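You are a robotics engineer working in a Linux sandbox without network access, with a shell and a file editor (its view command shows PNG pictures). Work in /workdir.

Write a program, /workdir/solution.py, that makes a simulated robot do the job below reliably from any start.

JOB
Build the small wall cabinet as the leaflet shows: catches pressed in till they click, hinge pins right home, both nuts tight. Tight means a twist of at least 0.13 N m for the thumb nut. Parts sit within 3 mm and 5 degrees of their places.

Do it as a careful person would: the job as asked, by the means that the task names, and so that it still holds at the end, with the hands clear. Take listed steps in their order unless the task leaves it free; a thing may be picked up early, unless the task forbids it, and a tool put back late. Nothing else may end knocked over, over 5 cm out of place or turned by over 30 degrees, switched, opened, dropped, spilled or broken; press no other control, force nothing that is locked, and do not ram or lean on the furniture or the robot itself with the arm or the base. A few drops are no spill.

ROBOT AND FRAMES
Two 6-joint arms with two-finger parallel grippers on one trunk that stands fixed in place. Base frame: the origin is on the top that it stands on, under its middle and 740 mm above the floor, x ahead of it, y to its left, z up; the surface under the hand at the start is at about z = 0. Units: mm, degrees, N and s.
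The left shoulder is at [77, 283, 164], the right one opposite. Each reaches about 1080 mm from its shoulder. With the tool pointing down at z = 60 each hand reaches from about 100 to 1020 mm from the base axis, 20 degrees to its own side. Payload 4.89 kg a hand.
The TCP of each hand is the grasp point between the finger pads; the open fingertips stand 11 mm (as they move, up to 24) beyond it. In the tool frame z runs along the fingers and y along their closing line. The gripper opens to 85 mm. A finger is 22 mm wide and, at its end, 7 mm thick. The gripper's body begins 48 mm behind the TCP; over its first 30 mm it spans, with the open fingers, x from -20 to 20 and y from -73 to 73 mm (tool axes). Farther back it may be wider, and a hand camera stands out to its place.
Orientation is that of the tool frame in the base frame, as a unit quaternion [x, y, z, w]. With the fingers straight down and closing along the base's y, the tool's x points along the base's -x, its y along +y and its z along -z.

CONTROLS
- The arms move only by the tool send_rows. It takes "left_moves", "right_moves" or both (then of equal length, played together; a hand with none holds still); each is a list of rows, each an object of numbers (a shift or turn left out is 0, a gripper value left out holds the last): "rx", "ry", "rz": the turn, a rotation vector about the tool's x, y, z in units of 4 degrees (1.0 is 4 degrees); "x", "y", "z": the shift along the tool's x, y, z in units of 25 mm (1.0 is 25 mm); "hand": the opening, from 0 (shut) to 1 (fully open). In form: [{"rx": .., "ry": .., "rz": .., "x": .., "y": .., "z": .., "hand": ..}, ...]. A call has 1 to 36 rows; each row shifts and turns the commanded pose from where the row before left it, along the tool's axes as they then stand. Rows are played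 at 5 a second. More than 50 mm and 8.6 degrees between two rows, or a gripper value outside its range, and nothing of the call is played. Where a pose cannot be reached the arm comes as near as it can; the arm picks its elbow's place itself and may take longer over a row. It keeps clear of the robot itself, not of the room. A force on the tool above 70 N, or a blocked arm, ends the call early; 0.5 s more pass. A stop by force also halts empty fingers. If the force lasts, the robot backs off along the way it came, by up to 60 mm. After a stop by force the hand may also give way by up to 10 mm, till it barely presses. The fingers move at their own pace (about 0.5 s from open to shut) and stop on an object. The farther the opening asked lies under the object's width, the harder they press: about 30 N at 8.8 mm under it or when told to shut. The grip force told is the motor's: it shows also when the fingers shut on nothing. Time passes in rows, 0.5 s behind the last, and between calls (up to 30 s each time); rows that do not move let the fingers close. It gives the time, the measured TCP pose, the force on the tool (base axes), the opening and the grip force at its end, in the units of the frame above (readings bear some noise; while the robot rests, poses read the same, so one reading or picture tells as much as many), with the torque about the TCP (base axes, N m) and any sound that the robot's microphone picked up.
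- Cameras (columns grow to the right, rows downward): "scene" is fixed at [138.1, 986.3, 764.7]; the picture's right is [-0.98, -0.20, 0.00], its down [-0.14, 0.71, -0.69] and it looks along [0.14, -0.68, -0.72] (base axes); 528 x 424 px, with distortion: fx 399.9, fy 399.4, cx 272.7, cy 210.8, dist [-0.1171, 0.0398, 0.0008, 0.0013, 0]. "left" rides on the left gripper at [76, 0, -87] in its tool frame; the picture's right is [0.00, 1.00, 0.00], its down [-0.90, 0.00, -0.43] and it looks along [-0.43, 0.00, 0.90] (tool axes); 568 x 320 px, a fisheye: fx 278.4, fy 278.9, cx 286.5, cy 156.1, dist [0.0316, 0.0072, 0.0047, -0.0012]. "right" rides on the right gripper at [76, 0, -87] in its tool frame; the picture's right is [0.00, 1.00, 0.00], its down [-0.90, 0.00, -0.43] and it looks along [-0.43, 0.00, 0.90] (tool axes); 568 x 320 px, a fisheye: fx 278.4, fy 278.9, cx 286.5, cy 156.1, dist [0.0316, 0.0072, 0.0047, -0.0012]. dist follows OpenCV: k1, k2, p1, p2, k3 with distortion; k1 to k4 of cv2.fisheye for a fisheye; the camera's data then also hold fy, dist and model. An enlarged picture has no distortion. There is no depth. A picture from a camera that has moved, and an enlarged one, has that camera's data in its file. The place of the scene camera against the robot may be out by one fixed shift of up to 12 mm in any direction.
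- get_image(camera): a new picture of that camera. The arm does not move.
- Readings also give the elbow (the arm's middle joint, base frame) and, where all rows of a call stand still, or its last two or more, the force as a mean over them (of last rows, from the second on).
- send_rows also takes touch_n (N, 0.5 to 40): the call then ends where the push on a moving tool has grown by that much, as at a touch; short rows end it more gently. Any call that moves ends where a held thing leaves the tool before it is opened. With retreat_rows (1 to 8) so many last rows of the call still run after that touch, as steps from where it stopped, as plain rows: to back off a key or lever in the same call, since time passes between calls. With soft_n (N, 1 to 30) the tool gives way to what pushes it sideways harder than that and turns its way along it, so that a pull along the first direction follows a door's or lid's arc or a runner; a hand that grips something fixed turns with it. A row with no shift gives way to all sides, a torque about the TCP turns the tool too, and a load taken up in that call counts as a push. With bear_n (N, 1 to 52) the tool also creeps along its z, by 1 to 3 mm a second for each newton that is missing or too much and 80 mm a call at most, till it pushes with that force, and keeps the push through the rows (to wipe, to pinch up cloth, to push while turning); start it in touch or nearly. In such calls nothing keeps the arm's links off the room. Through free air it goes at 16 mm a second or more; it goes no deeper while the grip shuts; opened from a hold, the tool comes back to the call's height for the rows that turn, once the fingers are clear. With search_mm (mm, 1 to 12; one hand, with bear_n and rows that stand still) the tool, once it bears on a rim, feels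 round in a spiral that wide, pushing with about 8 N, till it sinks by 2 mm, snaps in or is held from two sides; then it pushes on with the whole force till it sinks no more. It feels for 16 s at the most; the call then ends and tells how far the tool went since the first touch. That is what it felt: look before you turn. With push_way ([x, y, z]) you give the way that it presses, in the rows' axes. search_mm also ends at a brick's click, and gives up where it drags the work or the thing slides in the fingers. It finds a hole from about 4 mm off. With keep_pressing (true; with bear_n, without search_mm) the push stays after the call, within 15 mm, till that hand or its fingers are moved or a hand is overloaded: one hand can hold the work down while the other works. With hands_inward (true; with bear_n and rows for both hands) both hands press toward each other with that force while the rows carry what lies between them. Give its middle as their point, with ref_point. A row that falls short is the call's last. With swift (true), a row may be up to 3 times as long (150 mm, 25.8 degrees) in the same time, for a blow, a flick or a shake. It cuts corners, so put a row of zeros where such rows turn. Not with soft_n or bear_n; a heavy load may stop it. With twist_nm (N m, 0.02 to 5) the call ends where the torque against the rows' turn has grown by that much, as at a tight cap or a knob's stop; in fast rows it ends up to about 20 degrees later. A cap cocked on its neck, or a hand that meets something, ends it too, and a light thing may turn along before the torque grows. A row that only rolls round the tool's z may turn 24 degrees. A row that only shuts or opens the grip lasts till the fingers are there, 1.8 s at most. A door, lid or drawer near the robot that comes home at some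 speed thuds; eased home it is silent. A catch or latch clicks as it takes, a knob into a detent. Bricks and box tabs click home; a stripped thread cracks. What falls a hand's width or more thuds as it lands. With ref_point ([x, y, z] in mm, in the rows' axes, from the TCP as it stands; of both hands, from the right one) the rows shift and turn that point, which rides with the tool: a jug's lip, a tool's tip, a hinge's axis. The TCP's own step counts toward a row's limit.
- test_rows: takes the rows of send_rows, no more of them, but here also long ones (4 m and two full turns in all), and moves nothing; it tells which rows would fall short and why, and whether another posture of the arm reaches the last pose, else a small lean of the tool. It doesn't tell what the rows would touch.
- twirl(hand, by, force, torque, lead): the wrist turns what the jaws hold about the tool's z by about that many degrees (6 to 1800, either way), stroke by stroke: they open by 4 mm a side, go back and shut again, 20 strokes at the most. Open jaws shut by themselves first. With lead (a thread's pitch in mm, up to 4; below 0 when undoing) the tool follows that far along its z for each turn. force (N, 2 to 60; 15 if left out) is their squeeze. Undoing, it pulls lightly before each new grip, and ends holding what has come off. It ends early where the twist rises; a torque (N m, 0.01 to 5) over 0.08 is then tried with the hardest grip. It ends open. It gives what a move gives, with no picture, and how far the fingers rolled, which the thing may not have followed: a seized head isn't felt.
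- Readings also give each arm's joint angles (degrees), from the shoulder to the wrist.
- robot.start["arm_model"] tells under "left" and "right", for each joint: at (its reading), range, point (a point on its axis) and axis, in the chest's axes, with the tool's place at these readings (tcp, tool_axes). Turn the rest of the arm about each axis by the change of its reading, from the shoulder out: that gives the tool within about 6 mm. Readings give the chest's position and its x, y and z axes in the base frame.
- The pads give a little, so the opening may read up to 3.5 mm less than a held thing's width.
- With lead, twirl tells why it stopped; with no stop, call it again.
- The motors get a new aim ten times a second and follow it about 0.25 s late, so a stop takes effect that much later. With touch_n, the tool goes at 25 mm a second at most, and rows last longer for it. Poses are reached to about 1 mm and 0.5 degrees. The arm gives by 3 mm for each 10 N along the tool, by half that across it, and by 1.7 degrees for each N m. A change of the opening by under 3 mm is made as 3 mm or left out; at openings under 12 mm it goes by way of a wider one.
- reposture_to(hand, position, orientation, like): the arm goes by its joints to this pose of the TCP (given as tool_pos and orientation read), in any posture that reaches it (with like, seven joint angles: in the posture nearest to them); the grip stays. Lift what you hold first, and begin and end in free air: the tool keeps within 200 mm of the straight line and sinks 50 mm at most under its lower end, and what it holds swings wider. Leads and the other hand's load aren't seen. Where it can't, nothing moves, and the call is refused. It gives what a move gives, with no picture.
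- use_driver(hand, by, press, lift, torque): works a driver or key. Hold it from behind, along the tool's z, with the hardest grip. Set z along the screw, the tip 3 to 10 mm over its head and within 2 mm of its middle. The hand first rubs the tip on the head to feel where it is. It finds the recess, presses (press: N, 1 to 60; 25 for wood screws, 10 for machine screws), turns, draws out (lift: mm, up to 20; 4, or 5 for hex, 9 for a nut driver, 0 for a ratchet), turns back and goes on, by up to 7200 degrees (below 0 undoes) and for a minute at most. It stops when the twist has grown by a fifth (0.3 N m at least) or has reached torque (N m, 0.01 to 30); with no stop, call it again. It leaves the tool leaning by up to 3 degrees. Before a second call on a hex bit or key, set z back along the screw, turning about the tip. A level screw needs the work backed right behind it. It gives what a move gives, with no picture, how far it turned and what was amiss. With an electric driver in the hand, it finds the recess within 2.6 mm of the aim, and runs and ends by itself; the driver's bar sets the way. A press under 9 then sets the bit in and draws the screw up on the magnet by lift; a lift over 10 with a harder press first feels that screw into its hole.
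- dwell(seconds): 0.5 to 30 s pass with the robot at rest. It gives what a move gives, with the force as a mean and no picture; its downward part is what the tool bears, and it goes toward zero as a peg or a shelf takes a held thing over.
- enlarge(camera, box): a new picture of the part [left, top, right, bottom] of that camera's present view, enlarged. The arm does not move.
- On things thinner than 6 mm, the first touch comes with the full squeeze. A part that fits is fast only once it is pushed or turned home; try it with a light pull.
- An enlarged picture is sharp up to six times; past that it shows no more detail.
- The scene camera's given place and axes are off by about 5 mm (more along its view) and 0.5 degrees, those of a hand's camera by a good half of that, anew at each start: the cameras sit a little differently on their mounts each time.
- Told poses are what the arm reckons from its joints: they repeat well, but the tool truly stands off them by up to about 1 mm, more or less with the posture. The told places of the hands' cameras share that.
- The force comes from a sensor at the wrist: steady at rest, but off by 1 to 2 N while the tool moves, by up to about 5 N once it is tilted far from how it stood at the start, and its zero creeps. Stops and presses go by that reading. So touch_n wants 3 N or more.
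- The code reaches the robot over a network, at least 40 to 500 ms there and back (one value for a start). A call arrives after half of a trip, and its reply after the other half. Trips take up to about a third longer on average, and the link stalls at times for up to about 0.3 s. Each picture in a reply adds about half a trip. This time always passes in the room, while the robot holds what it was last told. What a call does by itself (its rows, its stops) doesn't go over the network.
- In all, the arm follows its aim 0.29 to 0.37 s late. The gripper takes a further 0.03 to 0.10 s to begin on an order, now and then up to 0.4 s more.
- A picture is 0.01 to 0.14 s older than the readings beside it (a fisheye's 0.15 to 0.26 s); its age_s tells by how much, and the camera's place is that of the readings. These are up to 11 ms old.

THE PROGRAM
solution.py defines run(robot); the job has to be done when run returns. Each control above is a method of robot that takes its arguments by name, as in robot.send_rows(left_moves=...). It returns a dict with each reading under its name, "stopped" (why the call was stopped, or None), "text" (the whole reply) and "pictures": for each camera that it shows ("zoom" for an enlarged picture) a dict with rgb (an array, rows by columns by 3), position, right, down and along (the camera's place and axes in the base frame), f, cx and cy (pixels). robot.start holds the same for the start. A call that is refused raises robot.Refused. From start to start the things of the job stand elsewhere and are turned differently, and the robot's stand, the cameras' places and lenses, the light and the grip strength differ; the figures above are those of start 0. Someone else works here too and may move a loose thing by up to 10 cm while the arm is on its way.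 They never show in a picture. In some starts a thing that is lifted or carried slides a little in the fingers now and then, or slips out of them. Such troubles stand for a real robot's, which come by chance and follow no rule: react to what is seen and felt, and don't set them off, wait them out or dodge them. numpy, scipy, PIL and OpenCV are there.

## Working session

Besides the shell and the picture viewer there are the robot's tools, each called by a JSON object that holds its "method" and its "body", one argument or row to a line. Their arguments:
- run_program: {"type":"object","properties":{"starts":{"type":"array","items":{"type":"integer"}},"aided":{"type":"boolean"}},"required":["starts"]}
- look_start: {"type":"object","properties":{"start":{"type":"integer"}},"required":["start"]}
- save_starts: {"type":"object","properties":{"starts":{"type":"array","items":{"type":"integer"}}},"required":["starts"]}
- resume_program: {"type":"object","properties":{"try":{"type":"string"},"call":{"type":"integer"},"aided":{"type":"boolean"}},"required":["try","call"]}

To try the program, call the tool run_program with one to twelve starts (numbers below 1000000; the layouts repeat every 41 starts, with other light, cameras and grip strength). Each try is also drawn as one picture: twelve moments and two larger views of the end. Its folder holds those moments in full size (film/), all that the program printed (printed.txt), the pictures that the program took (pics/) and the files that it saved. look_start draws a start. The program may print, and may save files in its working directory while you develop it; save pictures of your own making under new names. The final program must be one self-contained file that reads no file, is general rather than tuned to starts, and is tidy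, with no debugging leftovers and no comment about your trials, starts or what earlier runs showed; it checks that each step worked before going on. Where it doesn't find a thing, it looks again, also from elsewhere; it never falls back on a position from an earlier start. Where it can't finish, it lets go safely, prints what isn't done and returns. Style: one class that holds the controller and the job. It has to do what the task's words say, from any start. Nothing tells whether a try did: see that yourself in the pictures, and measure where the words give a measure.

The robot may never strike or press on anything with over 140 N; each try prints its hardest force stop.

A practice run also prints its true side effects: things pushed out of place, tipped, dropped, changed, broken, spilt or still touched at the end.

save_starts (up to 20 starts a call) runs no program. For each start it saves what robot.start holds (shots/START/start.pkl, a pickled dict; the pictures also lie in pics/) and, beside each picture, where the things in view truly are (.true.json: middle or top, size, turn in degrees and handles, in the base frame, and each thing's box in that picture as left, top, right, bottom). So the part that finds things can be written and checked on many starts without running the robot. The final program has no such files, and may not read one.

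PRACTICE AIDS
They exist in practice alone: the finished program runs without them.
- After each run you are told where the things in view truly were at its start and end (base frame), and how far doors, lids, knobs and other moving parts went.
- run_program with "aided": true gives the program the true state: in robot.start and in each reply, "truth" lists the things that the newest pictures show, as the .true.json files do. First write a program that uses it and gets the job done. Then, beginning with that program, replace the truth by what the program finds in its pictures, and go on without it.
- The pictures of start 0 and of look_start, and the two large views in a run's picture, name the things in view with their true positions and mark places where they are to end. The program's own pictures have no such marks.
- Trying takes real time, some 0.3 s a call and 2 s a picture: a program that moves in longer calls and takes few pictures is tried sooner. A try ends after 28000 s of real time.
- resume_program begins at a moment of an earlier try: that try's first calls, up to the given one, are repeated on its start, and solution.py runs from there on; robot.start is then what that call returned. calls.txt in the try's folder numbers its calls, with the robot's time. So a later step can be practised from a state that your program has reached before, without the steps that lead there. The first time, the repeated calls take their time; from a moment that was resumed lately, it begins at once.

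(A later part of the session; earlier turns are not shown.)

```bash
cd /workdir; cat src/60_job.py src/70_run.py src/90_main.py
```

```text
    # ------------------------------------------------------------------ the job

    def prepare(self):
        """Looks over the table and gauges both cameras."""
        if self.cabinet is None:
            self.survey()
        for hand in HANDS:
            if hand not in self.calibrated:
                self.calibrate(hand)

    def make_room(self):
        """Draws the cabinet nearer if the leaflet stands in the way of a hinge pin."""
        ends = np.c_[at(self.cabinet.pose, [(s * 232, HINGE_Y, HINGE_Z - 6) for s in (1, -1)]), (8, 8)]
        others = [thing for thing in self.things if thing.name != "leaflet"]
        lack = 10 - self.clearance(ends, others)
        self.note("room", round(lack, 1))
        if lack < 3:
            return
        walls = [self.cabinet.pose @ frame((s * 144, 25, RIM), 90 + flip) @ from_above(-20, 12.0)[0]
                 for s in (1, -1) for flip in (0, 180)]
        near = sorted(walls, key=lambda T: T[0, 3])[:2]
        free = self.clearance(balls_at(self.cabinet.pose, filling("cabinet")), [self.cabinet, *self.loose("leaflet")])
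        pull = np.array([-min(1.15 * lack, free - 3, 35), 0, 0])
        self.note("pull", pull, free)
        for hand, T in sorted(((hand, T) for hand in HANDS for T in near), key=lambda way: -self.ease(*way, 30, self.cabinet, 60)):
            if self.go(hand, shift(z=60) @ T, [T, shift(*pull) @ T], opening=34):
                if self.lower(hand, T, beyond=0) < 3:
                    self.grip(hand, 0)
                    self.slide(hand, pull, step=3, rest=2)
                    self.set_cabinet(shift(*pull) @ self.cabinet.pose)
                    self.grip(hand, 34)
                self.back_off(hand, 80)
                self.look_for_cabinet(hand)
                return

    def set_in(self, name, seat, entry):
        """Lowers a rail by `entry` into its notches, or a spacer or the bar on to the studs."""
        hand, seat = self.bring(name, seat, UP * (entry + 22))
        goal, seated = self.aim(hand, seat), min(entry / 2, 12)
        self.settle(hand, shift(z=entry + 9) @ goal)
        short = self.lower(hand, goal, 5)
        self.note("  short", round(short, 2))
        for _ in range(3):
            if short > seated:
                self.feel_in(hand)
                short = self.lower(hand, goal, 6)
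                self.note("  short", round(short, 2), at(inv(goal), self.pose(hand)[:3, 3]).round(2))
        if short > seated:
            self.slide(hand, UP * (entry + 25 - short), step=15)
            raise RuntimeError("the " + name + " did not go in")
        if short > 2:
            self.note("  pressed", round(self.lower(hand, goal, 14), 2))
        self.release(hand, seat, back=entry + 50)

    def slide_down(self, hand, goal):
        """Lowers a board down its grooves, swaying it where it is held up; gives how far short it ended.

        An end that catches on the rim turns the board in the fingers, so that is felt for at rest, and not forced.
        """
        self.settle(hand, shift(z=RIM - FLOOR + 14) @ goal)
        free = self.force(hand)[2]
        self.slide(hand, UP * -16.5, step=3, touch_n=10, rest=4)
        self.note("  rim", round(self.force(hand)[2] - free, 1), at(inv(goal), self.pose(hand)[:3, 3]).round(2))
        if self.force(hand)[2] > free + 1.2:
            self.sway(hand, 2.0)
        for radius in (1.0, 1.5, 1.0, 2.0, None):
            short = self.lower(hand, goal, 5)
            self.note("  short", round(short, 2), at(inv(goal), self.pose(hand)[:3, 3]).round(2))
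            if not (15 < short < 60 and radius):
                return short
            self.sway(hand, radius)
            self.slide(hand, UP * 2)

    def set_board(self, name, seat):
        """Puts a shelf or the divider in. One that sticks goes back to the rack, to be gripped anew."""
        hand, seat = self.bring(name, seat, UP * (RIM - FLOOR + 26))
        goal = self.aim(hand, seat)
        short = self.slide_down(hand, goal)
        if short > 15:
            self.slide(hand, UP * (RIM + 35 - short), step=10)
            self.hindered.append((hand, goal))
            self.set_aside(hand)
            raise RuntimeError("the " + name + " did not go in")
        if short > 2:
            self.note("  pressed", round(self.lower(hand, goal, 14), 2))
        if name == "shelf":
            self.true_up(hand, goal)
        self.release(hand, seat, back=RIM + 45)

    def slot_offsets(self):
        """How far each shelf stands off along itself, as a free hand sees it along the line of the slots."""
        views = [self.cabinet.pose @ S @ shift(-x, 0, 215) @ DOWN for x in (10, 50, -30) for S in HALF_TURN]
        for hand, view in sorted(product(HANDS, views), key=lambda way: -self.ease(*way, 85, None, 0)):
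            if self.held[hand] is None and self.go(hand, view, opening=85):
                if not self.glance(hand):
                    self.look_for_cabinet(hand)
                    raise RuntimeError("the cabinet has moved")
                shelves = self.fitted("shelf")
                picture = self.shoot(hand, at(self.cabinet.pose, [(x, y, RIM) for x in (-65, 65) for y in (-10, 10)]), True)
                fits = [self.fit([(picture, yellowness, slot_outline)], shelf.pose, (1, 0, 0, 0, 0, 0), (1.5, 1.0, 0.8))
                        for shelf in shelves]
                self.note("slots", hand, [(round((inv(self.cabinet.pose) @ T)[1, 3], 2), round(share, 2)) for T, share in fits])
                return [(shelf, (T - shelf.pose)[:3, 3]) for shelf, (T, share) in zip(shelves, fits) if share > 0.45]
        return []

    def line_up_shelves(self):
        """Shifts the shelves in their grooves till their slots lie in line for the divider."""
        for _ in range(3):
            astray = [(shelf, offset) for shelf, offset in self.slot_offsets() if norm(offset) > 0.42]
            for shelf, offset in astray:
                grasps = [shelf.pose @ S @ from_above(18.0, 6.0)[0] for S in HALF_TURN]
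                for hand, T in sorted(product(HANDS, grasps), key=lambda way: -self.ease(*way, 20, shelf, 50)):
                    if self.held[hand] is None and self.go(hand, shift(z=50) @ T, [T], opening=20):
                        self.settle(hand, shift(z=28) @ T)
                        if self.lower(hand, T, beyond=0) < 3:
                            self.grip(hand, 0)
                            self.true_up(hand, shift(*-offset) @ self.pose(hand))
                            self.grip(hand, 20)
                        self.back_off(hand, 80)
                        break
            if not astray:
                return

    def set_divider(self):
        self.line_up_shelves()
        self.set_board("divider", frame((0, 0, FLOOR + 29)))

    def stand_up(self):
        """Turns a lying catch on to its stem, with a grip that leans over its magnet."""
        if not self.loose("lying catch"):
            return
        catch = ([thing for thing in self.held.values() if thing is not None] + self.loose("lying catch"))[0]
        places = [frame(spot + 10.5 * UP, yaw) @ inv(LIE) for spot in self.free_spots(catch)[:4] for yaw in range(0, 360, 45)]
        hand = self.fetch("lying catch", places)
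        catch = self.held[hand]
        self.put_down(hand, places)
        catch.name = "standing catch"

    def set_catch(self, block):
        if not self.loose("standing catch", "lying catch"):
            self.survey()
        if not self.loose("standing catch"):
            self.stand_up()
        hand, seat = self.bring("standing catch", frame((*block, BLOCK_TOP + 2.5)), UP * 38)
        goal = self.aim(hand, seat)
        self.settle(hand, shift(z=16) @ goal)
        short = self.lower(hand, goal, 6)
        heard = self.state["text"]
        if "snap" not in heard and short > 4:
            heard += self.feel_in(hand, 12)["text"]
        if "snap" not in heard:
            heard += self.send(hand, [{}] * 8, bear_n=25)["text"]
        self.note("  short", round(short, 2), at(inv(goal), self.pose(hand)[:3, 3]).round(2))
        if "snap" not in heard:
            self.slide(hand, UP * 35, step=15)
            raise RuntimeError("the catch did not click")
        self.release(hand, seat, back=50)

    def mesh_knuckles(self, hand, seat, sway):
        """Levels the held door and lowers it, swaying on its stud, till its knuckles drop between the cabinet's."""
        for _ in range(4):
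            pose = self.measure_door(hand)
            self.move(hand, shift(z=24) @ self.aim(hand, seat), step=5, turn=1, rest=4)
            if norm(turn_between(pose, self.cabinet.pose)) < 1:
                break
        goal = self.aim(hand, seat)
        self.settle(hand, shift(z=20) @ goal)
        start = shift(z=-20) @ self.pose(hand)
        hanging = self.torque(hand)
        sways = [shift(z=15.5 - 0.9 * i) @ start @ spin(UP * sway * (-1) ** i) for i in range(7)]
        self.move(hand, *sways, shift(z=9.5) @ start, shift(z=7) @ start, step=3, turn=0.61, rest=4)
        relief = (self.torque(hand) - hanging) @ self.cabinet.pose[:3, 0]
        self.note("  relief", round(relief, 2), self.force(hand), hanging)
        if abs(relief) < 0.18:
            short = self.lower(hand, goal, 5, 3, 2.5)
            self.note("  short", round(short, 2), self.force(hand), self.torque(hand))
            if short < 3.5:
                return True
        self.slide(hand, UP * (goal[2, 3] + 24 - self.pose(hand)[2, 3]), step=4, rest=4)
        return False

    def look_past_door(self, hand, seat):
        """Measures the cabinet from beside it, where the held door does not hide it."""
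        for aside in (130, 90, 60):
            if self.go(hand, shift(*self.cabinet.pose[:3, :3] @ (0, -aside, 100)) @ self.aim(hand, seat), **SLOWLY):
                picture = self.shoot(hand, at(self.cabinet.pose, [(x, y, RIM) for x in (-170, 170) for y in (0, 130)]))
                if self.find_cabinet(picture) or self.find_cabinet(picture, 120):
                    return
        self.note("cabinet unseen")
        self.park(hand, **SLOWLY)
        self.look_for_cabinet(OTHER[hand])

    def lay_door(self, seat):
        hand = self.fetch("door", [self.cabinet.pose @ seat])
        self.measure_door(hand)
        self.look_past_door(hand, seat)
        if not self.go(hand, shift(z=30) @ self.aim(hand, seat), [self.aim(hand, seat)], **SLOWLY):
            raise RuntimeError("no way to the cabinet with the door")
        if not any(self.mesh_knuckles(hand, seat, sway) for sway in (1.5, 2.4)):
            raise RuntimeError("the door's knuckles did not go between the cabinet's")
        self.release(hand, seat, 20, 100)

    def set_door(self):
        if not self.fitted("door"):
            self.lay_door(frame((0, 0, RIM)))
        door, = self.fitted("door")
        body, hand = self.cabinet.pose, min(HANDS, key=lambda hand: norm((self.pose(hand) - door.pose)[:2, 3]))
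        pose, _ = self.fit([(self.look_for_cabinet(hand), lightness, face_outline)], door.pose, (3, 3, 5, 2, 2, 1),
                           (3, 1.5, 0.7, 0.4))
        self.note("  lies", round(_, 2), (pose - door.pose)[:3, 3].round(1), turn_between(door.pose, pose).round(1))
        if pose[2, 3] > RIM + 4 or norm(turn_between(door.pose, pose)) > 2.5:
            door.seat, door.pose = None, pose
            self.set_cabinet(body)
            raise RuntimeError("the door does not lie flat on the cabinet")

    def push_pin(self, hand, seat, side):
        """Pushes the held pin in from outside, and draws it out again if it does not go home.

        A pin that misses, binds or is home takes the loose cabinet along. Gives how far short it ended.
        """
        out = side * self.cabinet.pose[:3, 0]
        self.settle(hand, shift(*out * 55) @ self.aim(hand, seat), out * 3)
        for push in (12, 14, 20, 16, 8):
            out, start = side * self.cabinet.pose[:3, 0], self.pose(hand)
            before = (start - self.aim(hand, seat))[:3, 3] @ out
            self.slide(hand, -out * min(push, before + 4), step=3, touch_n=12, rest=3)
            self.sight_hinge(hand, side)
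            left = (self.pose(hand) - self.aim(hand, seat))[:3, 3] @ out
            self.note("  pin", round(left, 2), at(inv(self.aim(hand, seat)), self.pose(hand)[:3, 3]).round(2), self.force(hand))
            if left < 4 and before + 2.5 < push:
                return 0.0
            if left > 4 and before - left < min(push, before) - 5:
                break
        self.slide(hand, out * (58 - left), step=5, rest=2)
        self.sight_hinge(hand, side)
        return max(left, 4.0)

    def set_pin(self, side):
        seat = frame((side * 134.5, HINGE_Y, HINGE_Z), 90 + 90 * side)
        hand, seat = self.bring("pin", seat, np.array([side * 56.0, 0, 22]), lambda hand: self.sight_hinge(hand, side))
        for higher in (0, 2.3, -2.3, 4.6):
            short = self.push_pin(hand, shift(z=higher) @ seat, side)
            if short < 46:
                break
        if short:
            self.back_off(hand, 40)
            self.set_aside(hand)
            raise RuntimeError("the pin did not go home")
        self.release(hand, seat, back=50)

    def start_thread(self, hand, goal, press):
        """Sets the held nut on its stud and turns it back and on; True if a light pull then finds it held."""
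        self.settle(hand, shift(z=15) @ goal)
        free, wrist = self.force(hand)[2], self.state[hand + "_joint angles"][-1]
        back = np.clip(80, 45 - wrist, 170 - wrist)
        self.note("  short", round(self.lower(hand, goal, 3.5, step=2.5), 2), at(inv(goal), self.pose(hand)[:3, 3]).round(2))
        self.send(hand, [{"rz": -back / 40}] * 10 + [{"rz": 3.0}] * 18 + [{}] * 2, bear_n=press)
        self.slide(hand, UP * (3.5 + press / 4), step=2, rest=4)
        pull = free - self.force(hand)[2]
        self.note("  pull", round(pull, 2), at(inv(goal), self.pose(hand)[:3, 3]).round(2))
        if pull > 1.2:
            self.slide(hand, UP * -3.0, step=2, rest=2)
        else:
            self.slide(hand, UP * 12, step=4)
            self.move(hand, self.pose(hand) @ spin(UP * (back - 216) / 2), shift(z=28) @ goal, rest=3)
        return pull > 1.2

    def set_nut(self, stud):
        hand, seat = self.bring("nut", frame((*stud, RIM + 48.5)), UP * 28)
        nut = self.held[hand]
        for press in (4, 5, 6):
            goal = self.aim(hand, seat)
            if self.start_thread(hand, goal, press):
                break
            self.glance(hand)
            self.measure_held(hand)
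        else:
            self.set_aside(hand)
            raise RuntimeError("the nut did not take the thread")
        self.held[hand], tight = None, False
        for _ in range(6):
            if not tight:
                reply = self.call("twirl", hand=hand, by=1200, force=15, torque=0.17, lead=1.0)
                tight = "rose to the torque" in reply["text"] and self.pose(hand)[2, 3] < goal[2, 3] + 3
        self.held[hand] = nut
        self.note("  end", tight, at(inv(goal), self.pose(hand)[:3, 3]).round(2))
        self.release(hand, seat, back=50)
        return tight

    def steps(self):
        yield "looking over the table", self.prepare, ()
        yield "making room", self.make_room, ()
        for i, block in enumerate(BLOCKS, 1):
            yield f"catch {i}", self.set_catch, (block,)
        for i, x in enumerate(GROOVES, 1):
            yield f"shelf {i}", self.set_board, ("shelf", frame((x, 0, FLOOR + 36), 90))
        yield "divider", self.set_divider, ()
        for i, x in enumerate(NOTCHES, 1):
            yield f"rail {i}", self.set_in, ("rail", frame((x, 0, NOTCH_FLOOR + 4), 90), RIM - NOTCH_FLOOR)
        yield "door", self.set_door, ()
        for i, side in enumerate(sorted((1, -1), key=lambda side: -side * self.cabinet.pose[0, 0]), 1):
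            yield f"hinge pin {i}", self.set_pin, (side,)
        for i, stud in enumerate(STUDS, 1):
            yield f"spacer {i}", self.set_in, ("spacer", frame((*stud, RIM + 22)), STUD_TOP - DOOR_THICK)
        yield "pull bar", self.set_in, ("bar", frame((0, STUDS[0][1], RIM + 36)), STUD_TOP - 32)
        for i, stud in enumerate(STUDS, 1):
            yield f"nut {i}", self.set_nut, (stud,)

    def attempt(self, label, step, arguments):
        """Does a step, trying again after a setback. False if it cannot be done, or if the step says so."""
        for _ in range(6):
            try:
                return step(*arguments) in (None, True)
            except (RuntimeError, self.robot.Refused) as setback:
                print(label + ":", setback)
                self.note("SETBACK", label, setback)
        return False

    def let_go(self, hand):
        """Sets down what the hand holds, if need be right where it is, and takes the hand out of the way."""
        if self.held[hand] is not None:
            with suppress(RuntimeError):
                self.set_aside(hand)
        if self.held[hand] is not None:
            self.lower(hand, np.eye(4), 4, step=10)
            self.release(hand)
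        self.park(hand)

    def run(self):
        steps = self.steps()
        for label, step, arguments in steps:
            if not self.attempt(label, step, arguments):
                print("Not done:", ", ".join([label] + [later for later, _, _ in steps]))
                break
        else:
            print("The cabinet is built.")
        for hand in HANDS:
            self.attempt("clearing the " + hand + " hand", self.let_go, (hand,))


def run(robot):
    CabinetBuilder(robot).run()
```

```bash
cd /workdir; cat x_drop.py dt.py dev.py mkexp.py; cat ed.py; grep -n -i "left the\|slip\|leaves" runs/032_start219/calls.txt runs/032_start219/log.txt | head
```

```text
class Drop(Dev):
    def steps(s):
        yield "looking over the table", s.prepare, ()
        s.rng=np.random.default_rng(int(abs(s.cabinet.pose[0,3])*1000))
        b=['shelf','divider']; s.rng.shuffle(b)
        for n in ('catch','spacer','nut','pin','bar','rail',b[0],'door'): yield 'drop '+n, s.drop, (n,)
        yield 'final survey', s.last, ()
    def last(s):
        for hand,place,yaw in VIEWS[0]:
            if s.go(hand, frame(place, yaw) @ DOWN, opening=85): s.shoot(hand, at(s.pose(hand) @ MOUNT, [(-198, -270, 300), (198, 126, 300)]))
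    def drop(s,n):
        if s.tag in s.tried: return
        s.tried.append(s.tag)
        for t in s.loose(*(('standing catch','lying catch') if n=='catch' else (n,))):
            hand=s.pick(t,s.plans(t,[t.pose],KINDS[t.name].grasps+list(KINDS[t.name].makeshift[:2])))
            if hand: break
        else: return
        way=(s.cabinet.pose-s.pose(hand))[:3,3]*(1,1,0); k=s.rng.integers(0,4)*(s.rng.random()<.7)
        goal=shift(*unit(way)*(14 if n=='door' else 35)*k+UP*s.rng.uniform(0,40))@s.pose(hand)
        rows=s.rows_along([s.pose(hand),goal],30 if n!='door' else 15)+[{}]; rows[max(len(rows)-3,0)]['hand']=(t.width+4)/85
        s.held[hand]=None; s.forget(t); s.send(hand,rows); s.call('dwell',seconds=2); place=s.pose(hand)[:3,3]*(1,1,0); s.note('dropped',n,s.pose(hand)[:3,3].round())
        s.slide(hand,UP*60); s.grip(hand,85)
        for dy in (-55,55):
            if any(s.go(h,frame(place+(0,dy,z),yaw)@shift(-10)@DOWN) and (hand:=h) for z in (270,340) for h in (hand,OTHER[hand]) for yaw in (0,-60*SIDE[h])):
                s.shoot(hand,s.ring(place,230 if n in('door','shelf','divider') else 190))
Drop.tried=[]
"""offline test of find_dropped on run 027"""
from off import *
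import time
C=pickle.load(open('cases.pkl','rb')); want=sys.argv[1].split(','); only=sys.argv[2].split(',') if len(sys.argv)>2 else None
ims=[];labs=[]
for r,n,pl,calls,T in C:
    if n not in want or only and r[14:] not in only: continue
    ps=pick(r,calls); s=builder(); s.calibrated=set(HANDS)
    for p in ps: s.mount[p['hand']]=p['mount']
    for nm,pose,seat,ih,held in ps[0]['things']: s.add(nm,pose)
    part={'catch':'standing catch'}.get(n,n); notes=[]; s.note=lambda *w:notes.append(w)
    s.forget(*[t for t in s.loose(*lies_of(part)) if norm((t.pose[:3,3]-pl)[:2])<100])
    k=len(s.things); t0=time.time(); s.find_dropped(part,ps)
    print(r[14:],n,[(t['centre'],t['tilt']) for t in T],'%.0fs'%(time.time()-t0),'=>',[(t.name,t.pose[:3,3].round().tolist(),len(t.views)) for t in s.things[k:]],'\n     ',*notes[0][1:5],sep=' ',flush=True)
    ims.append(draw(s,ps[0],[(t.pose,KINDS[t.name].outline,(255,0,255)) for t in s.things[k:]],2)); labs.append(r[14:]+' '+n)
sheet(ims,'view/%s.png'%want[0],cols=5,size=380,labels=labs)

import pickle, time, traceback, base64, zlib
np.set_printoptions(precision=2, suppress=True, linewidth=200)
def log(*a):
    with open('log.txt','a') as f: print(*a,file=f)
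def brief(r):
    known=('clock','left_','right_','chest','left joints','right joints')
    return ' / '.join(l for l in r['text'].split('\n') if not l.startswith(known+('head pan',)))
class Stop(BaseException): pass
import builtins, collections
SAID=collections.Counter()
def print(*a,file=None):
    if file: return builtins.print(*a,file=file)
    SAID[' '.join(map(str,a))[:70]]+=1
class Dev(CabinetBuilder):
    LAST=None; SKIP=(); GO_ON=False
    def __init__(s,robot):
        s.truth=robot.start.get('truth') or []; s.ncall=0; s.tag=''; s.done=[]
        super().__init__(robot)
    def call(s,name,**k):
        try: r=super().call(name,**k)
        except s.robot.Refused as e: log('  #%d REFUSED'%s.ncall,name,e); raise
        s.ncall+=1
        if r.get('truth'): s.truth=r['truth']
        b=brief(r)
        if name in('send_rows','twirl','reposture_to','dwell') and (b or set(k)-{'left_moves','right_moves','seconds'}):
            h=k.get('hand') or ('left' if 'left_moves' in k else 'right')
            log('  #%d %.0fs'%(s.ncall,r['clock']),name[:5],h[0],' '.join('%s=%s'%(a,v) for a,v in k.items() if 'moves' not in a and a!='hand'),r[h+'_tool_pos'],'F',r[h+'_contact_force'],'T',r[h+'_ft_torque'],'w',r[h+'_gripper_width'],'|',b.replace('the commanded pose now lies on the row\'s line, as far along as the tool got','').replace('the force on the tool changed by as much as was asked','touch'))
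        if name=='test_rows' and b!='every row is in reach': log('  #%d test'%s.ncall,b[:200])
        return r
    def shoot(s,hand,points,*a):
        p=super().shoot(hand,points,*a)
        q=dict(p,rgb=None,free=np.packbits(p['free']),mount=s.mount[hand],truth=s.truth,tag=s.tag,call=s.ncall,things=[(t.name,t.pose,t.seat,t.in_hand,t is s.held[hand]) for t in s.things]); p['call']=s.ncall
        pickle.dump(q,open('p%03d.pkl'%s.ncall,'wb'))
        return p
    def note(s,*w): log('#%d'%s.ncall,*w)
    def save(s,tag):
        d={k:v for k,v in s.__dict__.items() if k not in('robot','state','truth')}; d['lens']={h:dict(v,rgb=np.zeros((320,568,0))) for h,v in d['lens'].items()}
        pickle.dump(d,open('state_%s.pkl'%tag.replace(' ','_'),'wb')); log('== %s at call %d, %.0f s, cpu %.0f'%(tag,s.ncall,s.state['clock'],time.process_time()))
    @classmethod
    def resume(cls,robot,blob):
        s=cls(robot) if 'arm_model' in robot.start and 'left' in robot.start.get('pictures',{}) else cls.__new__(cls)
        s.robot=robot; s.state=robot.start; s.truth=[]
        s.__dict__.update(pickle.loads(zlib.decompress(base64.b64decode(blob))))
        return s
    def attempt(s,label,step,arguments):
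        if label in s.done or label in s.SKIP: return True
        s.tag=label; s.call('dwell',seconds=0.5); s.save(label)
        ok=super().attempt(label,step,arguments); s.done.append(label)
        if not ok and s.GO_ON and not label.startswith(('look','clear')):
            print('SKIPPED',label); ok=True
            for h in HANDS:
                if s.held[h] is not None: super().attempt('x',s.let_go,(h,))
        if label==s.LAST: s.call('dwell',seconds=0.5); s.save('last'); raise Stop
        return ok
def play(s):
    try: s.run()
    except Stop: pass
    except Exception: log(traceback.format_exc()[-900:]); print('CRASH',s.tag)
    builtins.print('; '.join(k+('*%d'%v if v>1 else '') for k,v in SAID.items()))
    log('== end %.0f s, cpu %.0f'%(s.state['clock'],time.process_time()))
"""mkexp.py LAST|- [state.pkl|-] [extra.py] : builds a dev solution.py that stops after step LAST, optionally resumed"""
import sys,pickle,base64,subprocess,zlib
a=sys.argv[1:]+['-']*3
t='\nDev.LAST=%r\n'%a[0]
if a[2]!='-': t+=open(a[2]).read()
if a[1]!='-':
    t+='BLOB=%r\ndef run(robot): play(Dev.resume(robot,BLOB))\n'%base64.b64encode(zlib.compress(open(a[1],'rb').read()))
    print('resume at call',pickle.load(open(a[1],'rb'))['ncall'])
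else: t+='def run(robot): play(Dev(robot))\n'
open('exp.py','w').write(t); subprocess.run(['./build.sh','exp.py'])
def sub(p,*pairs):
    p='/workdir/src/'+p; s=open(p).read()
    for a,b in zip(pairs[::2],pairs[1::2]):
        assert a in s,(p,a)
        s=s.replace(a,b)
    open(p,'w').write(s)
def block(p,start,end,new):
    p='/workdir/src/'+p; s=open(p).read(); i=s.index(start); j=s.index(end,i+1) if end else len(s)
    open(p,'w').write(s[:i]+new+s[j:])
runs/032_start219/log.txt:38:  #109 257s send_ l  [237.5, -156.1, 184.0] F [-0.1, -0.3, 0.2] T [0.04, -0.01, -0.01] w 0.0 | stopped in row 6 (left hand): the held thing left the tool; the commanded pose is now the measured one
runs/032_start219/log.txt:40:#109 SETBACK shelf 2 the shelf slipped out of the fingers
```

```bash
cd /workdir; cat off.py rp.py show.py lg.sh kall.sh ksim.py; ls runs | tail -30; df -h /workdir | tail -1
```

```text
import glob, pickle, os, sys, json
import numpy as np, cv2
from PIL import Image, ImageDraw
from core import *
np.set_printoptions(precision=2, suppress=True, linewidth=170)
class R: start=pickle.load(open('/workdir/shots/9/start.pkl','rb'))
def builder(): return CabinetBuilder(R)
def shots(run):
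    fs=sorted(glob.glob(run+'/p[0-9]*.pkl'),key=lambda f:int(os.path.basename(f)[1:-4])); ims=sorted(glob.glob(run+'/pics/*zoom.png'),key=lambda f:int(os.path.basename(f).split('_')[0]))
    out=[]
    for f,i in zip(fs,ims[len(ims)-len(fs):]):
        p=pickle.load(open(f,'rb')); p['rgb']=np.array(Image.open(i).convert('RGB'),np.float32); p['file']=i; out.append(p)
        if 'free' in p: p['free']=np.unpackbits(p['free']).reshape(568,568)
        else:
            s=builder(); s.state=dict(s.state); h=p['hand']; o=OTHER[h]; s.state[h+'_gripper_width']=p['width']; T=s.parked(o)
            s.state[o+'_tool_pos']=T[:3,3]; s.state[o+'_orientation']=Rotation.from_matrix(T[:3,:3]).as_quat(); p['free']=s.free_view(p,False)
    return out
def draw(s,p,items,scale=1,crop=None):
    im=Image.fromarray(p['rgb'].astype('u1')).resize((568*scale,568*scale),Image.BICUBIC); d=ImageDraw.Draw(im); allp=[]
    for T,outline,*col in items:
        Tc=inv(s.camera(p))@T; e=outline(inv(Tc)[:3,3]); P=at(Tc,e[:,:3]); ok=s.in_sight(p,P)
        for (u,v),o in zip((s.project(p,P)+.5)*scale-.5,ok):
            d.ellipse([u-.6,v-.6,u+.6,v+.6],fill=(col[0] if col else (255,0,0)) if o else (0,120,255)); allp.append((u,v))
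    if crop:
        a=np.array(allp); c=(a.min(0)+a.max(0))/2; im=im.crop((c[0]-crop,c[1]-crop,c[0]+crop,c[1]+crop))
    return im
def sheet(ims,out='view/a.png',cols=4,size=400,labels=None):
    rows=(len(ims)+cols-1)//cols; M=Image.new('RGB',(cols*size,rows*size))
    for k,i in enumerate(ims):
        if isinstance(i,np.ndarray): i=Image.fromarray(i.clip(0,255).astype('u1'))
        i=i.resize((size,size*i.height//i.width),Image.LANCZOS)
        if labels: ImageDraw.Draw(i).text((3,3),str(labels[k]),fill=(255,255,0))
        M.paste(i,(k%cols*size,k//cols*size))
    M.save(out)
def truth_cab(p):
    c=[t for t in p['truth'] if t['name']=='small cabinet'][0]
    return frame((*c['centre'][:2],0),c['yaw'])@shift(0,6.75,0)
def overlay(p,names=None,scale=2):
    s=builder(); s.mount[p['hand']]=p['mount']; items=[]
    for n,pose,seat,in_hand,held in p['things']:
        if KINDS[n].outline and (names is None or n in names): items.append((p['tool']@in_hand if held else pose,KINDS[n].outline,(0,255,0) if held else (255,0,0)))
    return draw(s,p,items,scale)
def pick(run,calls): 
    P={p['call']:p for p in shots(run)}; return [P[c] for c in calls] if calls else list(P.values())
from off import *
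def load(run,label,left=None,right=None):
    s=builder(); s.state=dict(s.state); s.__dict__.update(pickle.load(open('runs/%s/state_%s.pkl'%(run,label),'rb')))
    for h,T in(('left',left),('right',right)): put(s,h,s.parked(h) if T is None else T)
    return s
def put(s,h,T): s.state[h+'_tool_pos']=T[:3,3].copy(); s.state[h+'_orientation']=Rotation.from_matrix(T[:3,:3]).as_quat()
from off import *
# show.py cols size run:calls ...
ims=[];labs=[]
for a in sys.argv[3:]:
    run,_,c=a.partition(':'); raw=run.endswith('!'); run=glob.glob('runs/'+run.rstrip('!'))[0]
    for p in pick(run,[int(x) for x in c.split(',') if x]): ims.append(p['rgb'] if raw else overlay(p)); labs.append('%s #%d %s'%(run[5:],p['call'],p['tag']))
sheet(ims,cols=int(sys.argv[1]),size=int(sys.argv[2]),labels=labs)
#!/bin/bash
# lg.sh run from to : condensed log
sed -n "/$2/,/${3:-NEVER}/p" runs/$1/log.txt | sed -E 's/np\.float64\(([^)]*)\)/\1/g; s/array\(//g; s/ +/ /g; s/stopped in row [0-9]+ \((left|right) hand\): //; s/send_ //; s/, /,/g' | sed -E "s#(/ )?hardest press of base,trunk or arm so far: [0-9]+ N( / stops so far: [0-9]+)?##; s#(/ )?stops so far: [0-9]+##" | grep -v "^ *#[0-9]* [0-9]*s .*w [0-9.]* | *$" | grep -v " stock " | cut -c1-${W:-210}
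#!/bin/bash
export OMP_NUM_THREADS=1 OPENBLAS_NUM_THREADS=1
python3 ksim.py $(seq 0 2 29) > o1.txt 2>&1 & python3 ksim.py $(seq 1 2 29) > o2.txt 2>&1; wait; sort -n o1.txt o2.txt | cut -c1-${W:-260}
"""kinematic stand-in: checks only the planning (reach, ways, relays) on the seen layouts"""
from off import *
import time, io, contextlib
L=pickle.load(open('layouts.pkl','rb'))
class Rb:
    start=R.start
    class Refused(Exception): pass
class K(CabinetBuilder):
    def __init__(s,n):
        super().__init__(Rb); s.state=dict(s.state,stopped=None,text=''); s.out=[]; s.tests=0; s.bad=0; s.rows=0; s.n=n
        rng=np.random.default_rng(n); T=L[n]
        for t in T:
            k=t['name'].split()[-1]; c=np.array(t['centre']); y=t['yaw']
            if k=='cabinet': s.cabinet=s.add(k,frame((*c[:2],0),y)@shift(0,6.75,0))
            elif k=='door': s.add(k,frame((*c[:2],30),y)@shift(0,6.75,0))
            elif k in('shelf','divider','bar'): s.add(k,frame(c,y))
            elif k=='rail': s.add(k,frame(c,y+90))
            elif k in('nut','spacer'): s.add(k,frame((*c[:2],{'nut':8.5,'spacer':10}[k]+10*(c[2]>14))))
            elif k=='catch': s.add('lying catch',frame(c,y+180)) if c[2]<9 else s.add('standing catch',frame((*c[:2],12.5)))
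            elif k=='leaflet': s.add(k,frame((c[0]-81,c[1],0)))
        P=[np.array(t['centre']) for t in T if t['name'].endswith('pin')] or [np.array([190.,y+s.cabinet.pose[1,3],24]) for y in (170,-152)]
        for a,b in (P,P[::-1]): s.add('pin',frame(a,np.degrees(np.arctan2(*(b-a)[1::-1]))))
        if not s.loose('leaflet'): s.add('leaflet',frame((max(at(s.cabinet.pose,corners('cabinet'))[:,0].max()+20,540),s.cabinet.pose[1,3]+20,0)))
        s.add_fixtures([]); s.wall=max(700,s.loose('leaflet')[0].pose[0,3]+185)
        for k in('nut','spacer'):
            while s.missing(k):
                p=np.r_[rng.uniform((70,0),(330,450)),KINDS[k].heights[0]]
                if s.clearance(np.array([[*p,10]]))>15 and norm(p[:2]-(60,420))>100 and norm(p[:2])>120: s.add(k,frame(p))
        pts=np.array([(x,y,0.) for x in range(130,560,25) for y in range(-400,420,25)])
        s.bare_places=np.array([p for p in pts if s.clearance(np.array([[p[0],p[1],25,0]]))>30 and min(norm(p[:2]-(60,420)),norm(p[:2]-(60,-420)))>130])
        s.calibrated={'left','right'}
        for h,p,y in (('left',(260,400,380),-60),('right',(400,-170,300),0)): s.put(h,frame(p,y)@DOWN)
    def put(s,h,T): s.state[h+'_tool_pos']=T[:3,3].copy(); s.state[h+'_orientation']=Rotation.from_matrix(T[:3,:3]).as_quat()
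    def judge(s,h,T,w):
        a=s.joints(h,T)
        if a is None: return 'joint'
        keep=s.held; s.held={k:None for k in HANDS}; bias=s.BIAS+5*np.sin(T[0,3]/17+T[1,3]/23+7*T[0,0]+5*T[2,1])
        g=s.robot_gap(h,T,w); g0=s.robot_gap(h,T,w,shift(5000)) if g<bias else g; s.held=keep
        if g0<bias: return "the robot's body"
        if g<bias: return 'the other arm'
    BIAS=float(os.environ.get('BIAS',1))
    def call(s,name,**k):
        s.state=dict(s.state,stopped=None,text='heard: snap')
        if name=='twirl': s.state['text']=s.state['stopped']='the twist at the wrist rose to the torque asked for'
        if name not in('send_rows','test_rows'): return s.state
        h='left' if 'left_moves' in k else 'right'; T=s.pose(h); w=s.width(h); s.tests+=name=='test_rows'
        for r in k[h+'_moves']:
            T1=T@shift(*[25*r.get(a,0) for a in 'xyz'])@spin([4*r.get('r'+a,0) for a in 'xyz'])
            if 'hand' in r: w=r['hand']*85 or s.want
            if r and (name=='test_rows' or len(k[h+'_moves'])<8):
                why=s.judge(h,T1,w)
                if why:
                    if name=='test_rows': s.bad+=1; return dict(text='fall short '+why)
                    s.out.append('SHORT(%s)'%why); s.state['text']='out of reach'; break
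            T=T1
        if name=='test_rows': return dict(text='every row is in reach')
        s.rows+=len(k[h+'_moves']); s.put(h,T); s.state[h+'_gripper_width']=w; return s.state
    def take(s,hand,thing,grasp,width,turn): s.want=width; return super().take(hand,thing,grasp,width,turn)
    def lower(s,hand,goal,*a,**k): return super().lower(hand,goal,beyond=0)
    want=12.
    def settle(s,hand,goal,*a,**k): s.move(hand,goal)
    def true_up(s,*a): pass
    def slot_offsets(s): return []
    def sway(s,*a): pass
    def examine(s,*a): return True
    def shoot(s,*a): return None
    def find_cabinet(s,*a): return True
    def measure_held(s,*a): return True
    def fit(s,v,p,*a,**k): return p,1.
    def scan(s,pic,sh,o,p,*a): return [(1.,p)]
    def sight_hinge(s,*a): return True
    def start_thread(s,h,g,f): s.move(h,g); return True
    def measure_door(s,hand): return s.pose(hand)@s.held[hand].in_hand
    def survey(s): raise RuntimeError('survey')
    def note(s,*w):
        if w[0]=='pick': s.out.append(''.join(x[0] for x in w[1].split())[:2].ljust(1)+w[1][1]*(' ' not in w[1])+w[2][0].upper()+(str(w[5]) if w[5] else ''))
        if w[0]=='SETBACK': s.out.append('!'+w[1]+':'+str(w[2])[:28]+'!')
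        if w[0]=='pull': s.out.append('pull%d'%w[1][0])
MAST0=beads((-10,0,20),(-200,0,800),45,30)
if __name__=='__main__':
    for n in map(int,sys.argv[1:]):
        s=K(n); t0=time.time()
        with contextlib.redirect_stdout(io.StringIO()) as f: s.run()
        import itertools
        print(n,'OK' if 'built' in f.getvalue() else 'FAIL','%.0fs t%d/%d r%d'%(time.time()-t0,s.bad,s.tests,s.rows),*[k for k,_ in itertools.groupby(s.out,lambda x:x if x[0] in '!S' else object()) for k in [next(_)]],flush=True)
027_start21
027_start24
027_start6
027_start7
027_start8
028_start123
028_start125
028_start128
028_start131
028_start134
028_start140
028_start145
028_start149
029_start1
029_start7
030_start0
031_start168
031_start169
031_start173
031_start175
031_start178
031_start179
031_start186
031_start193
032_start207
032_start210
032_start216
032_start219
032_start227
032_start234
/dev/vda        252G  4.3G   77G   6% /
```

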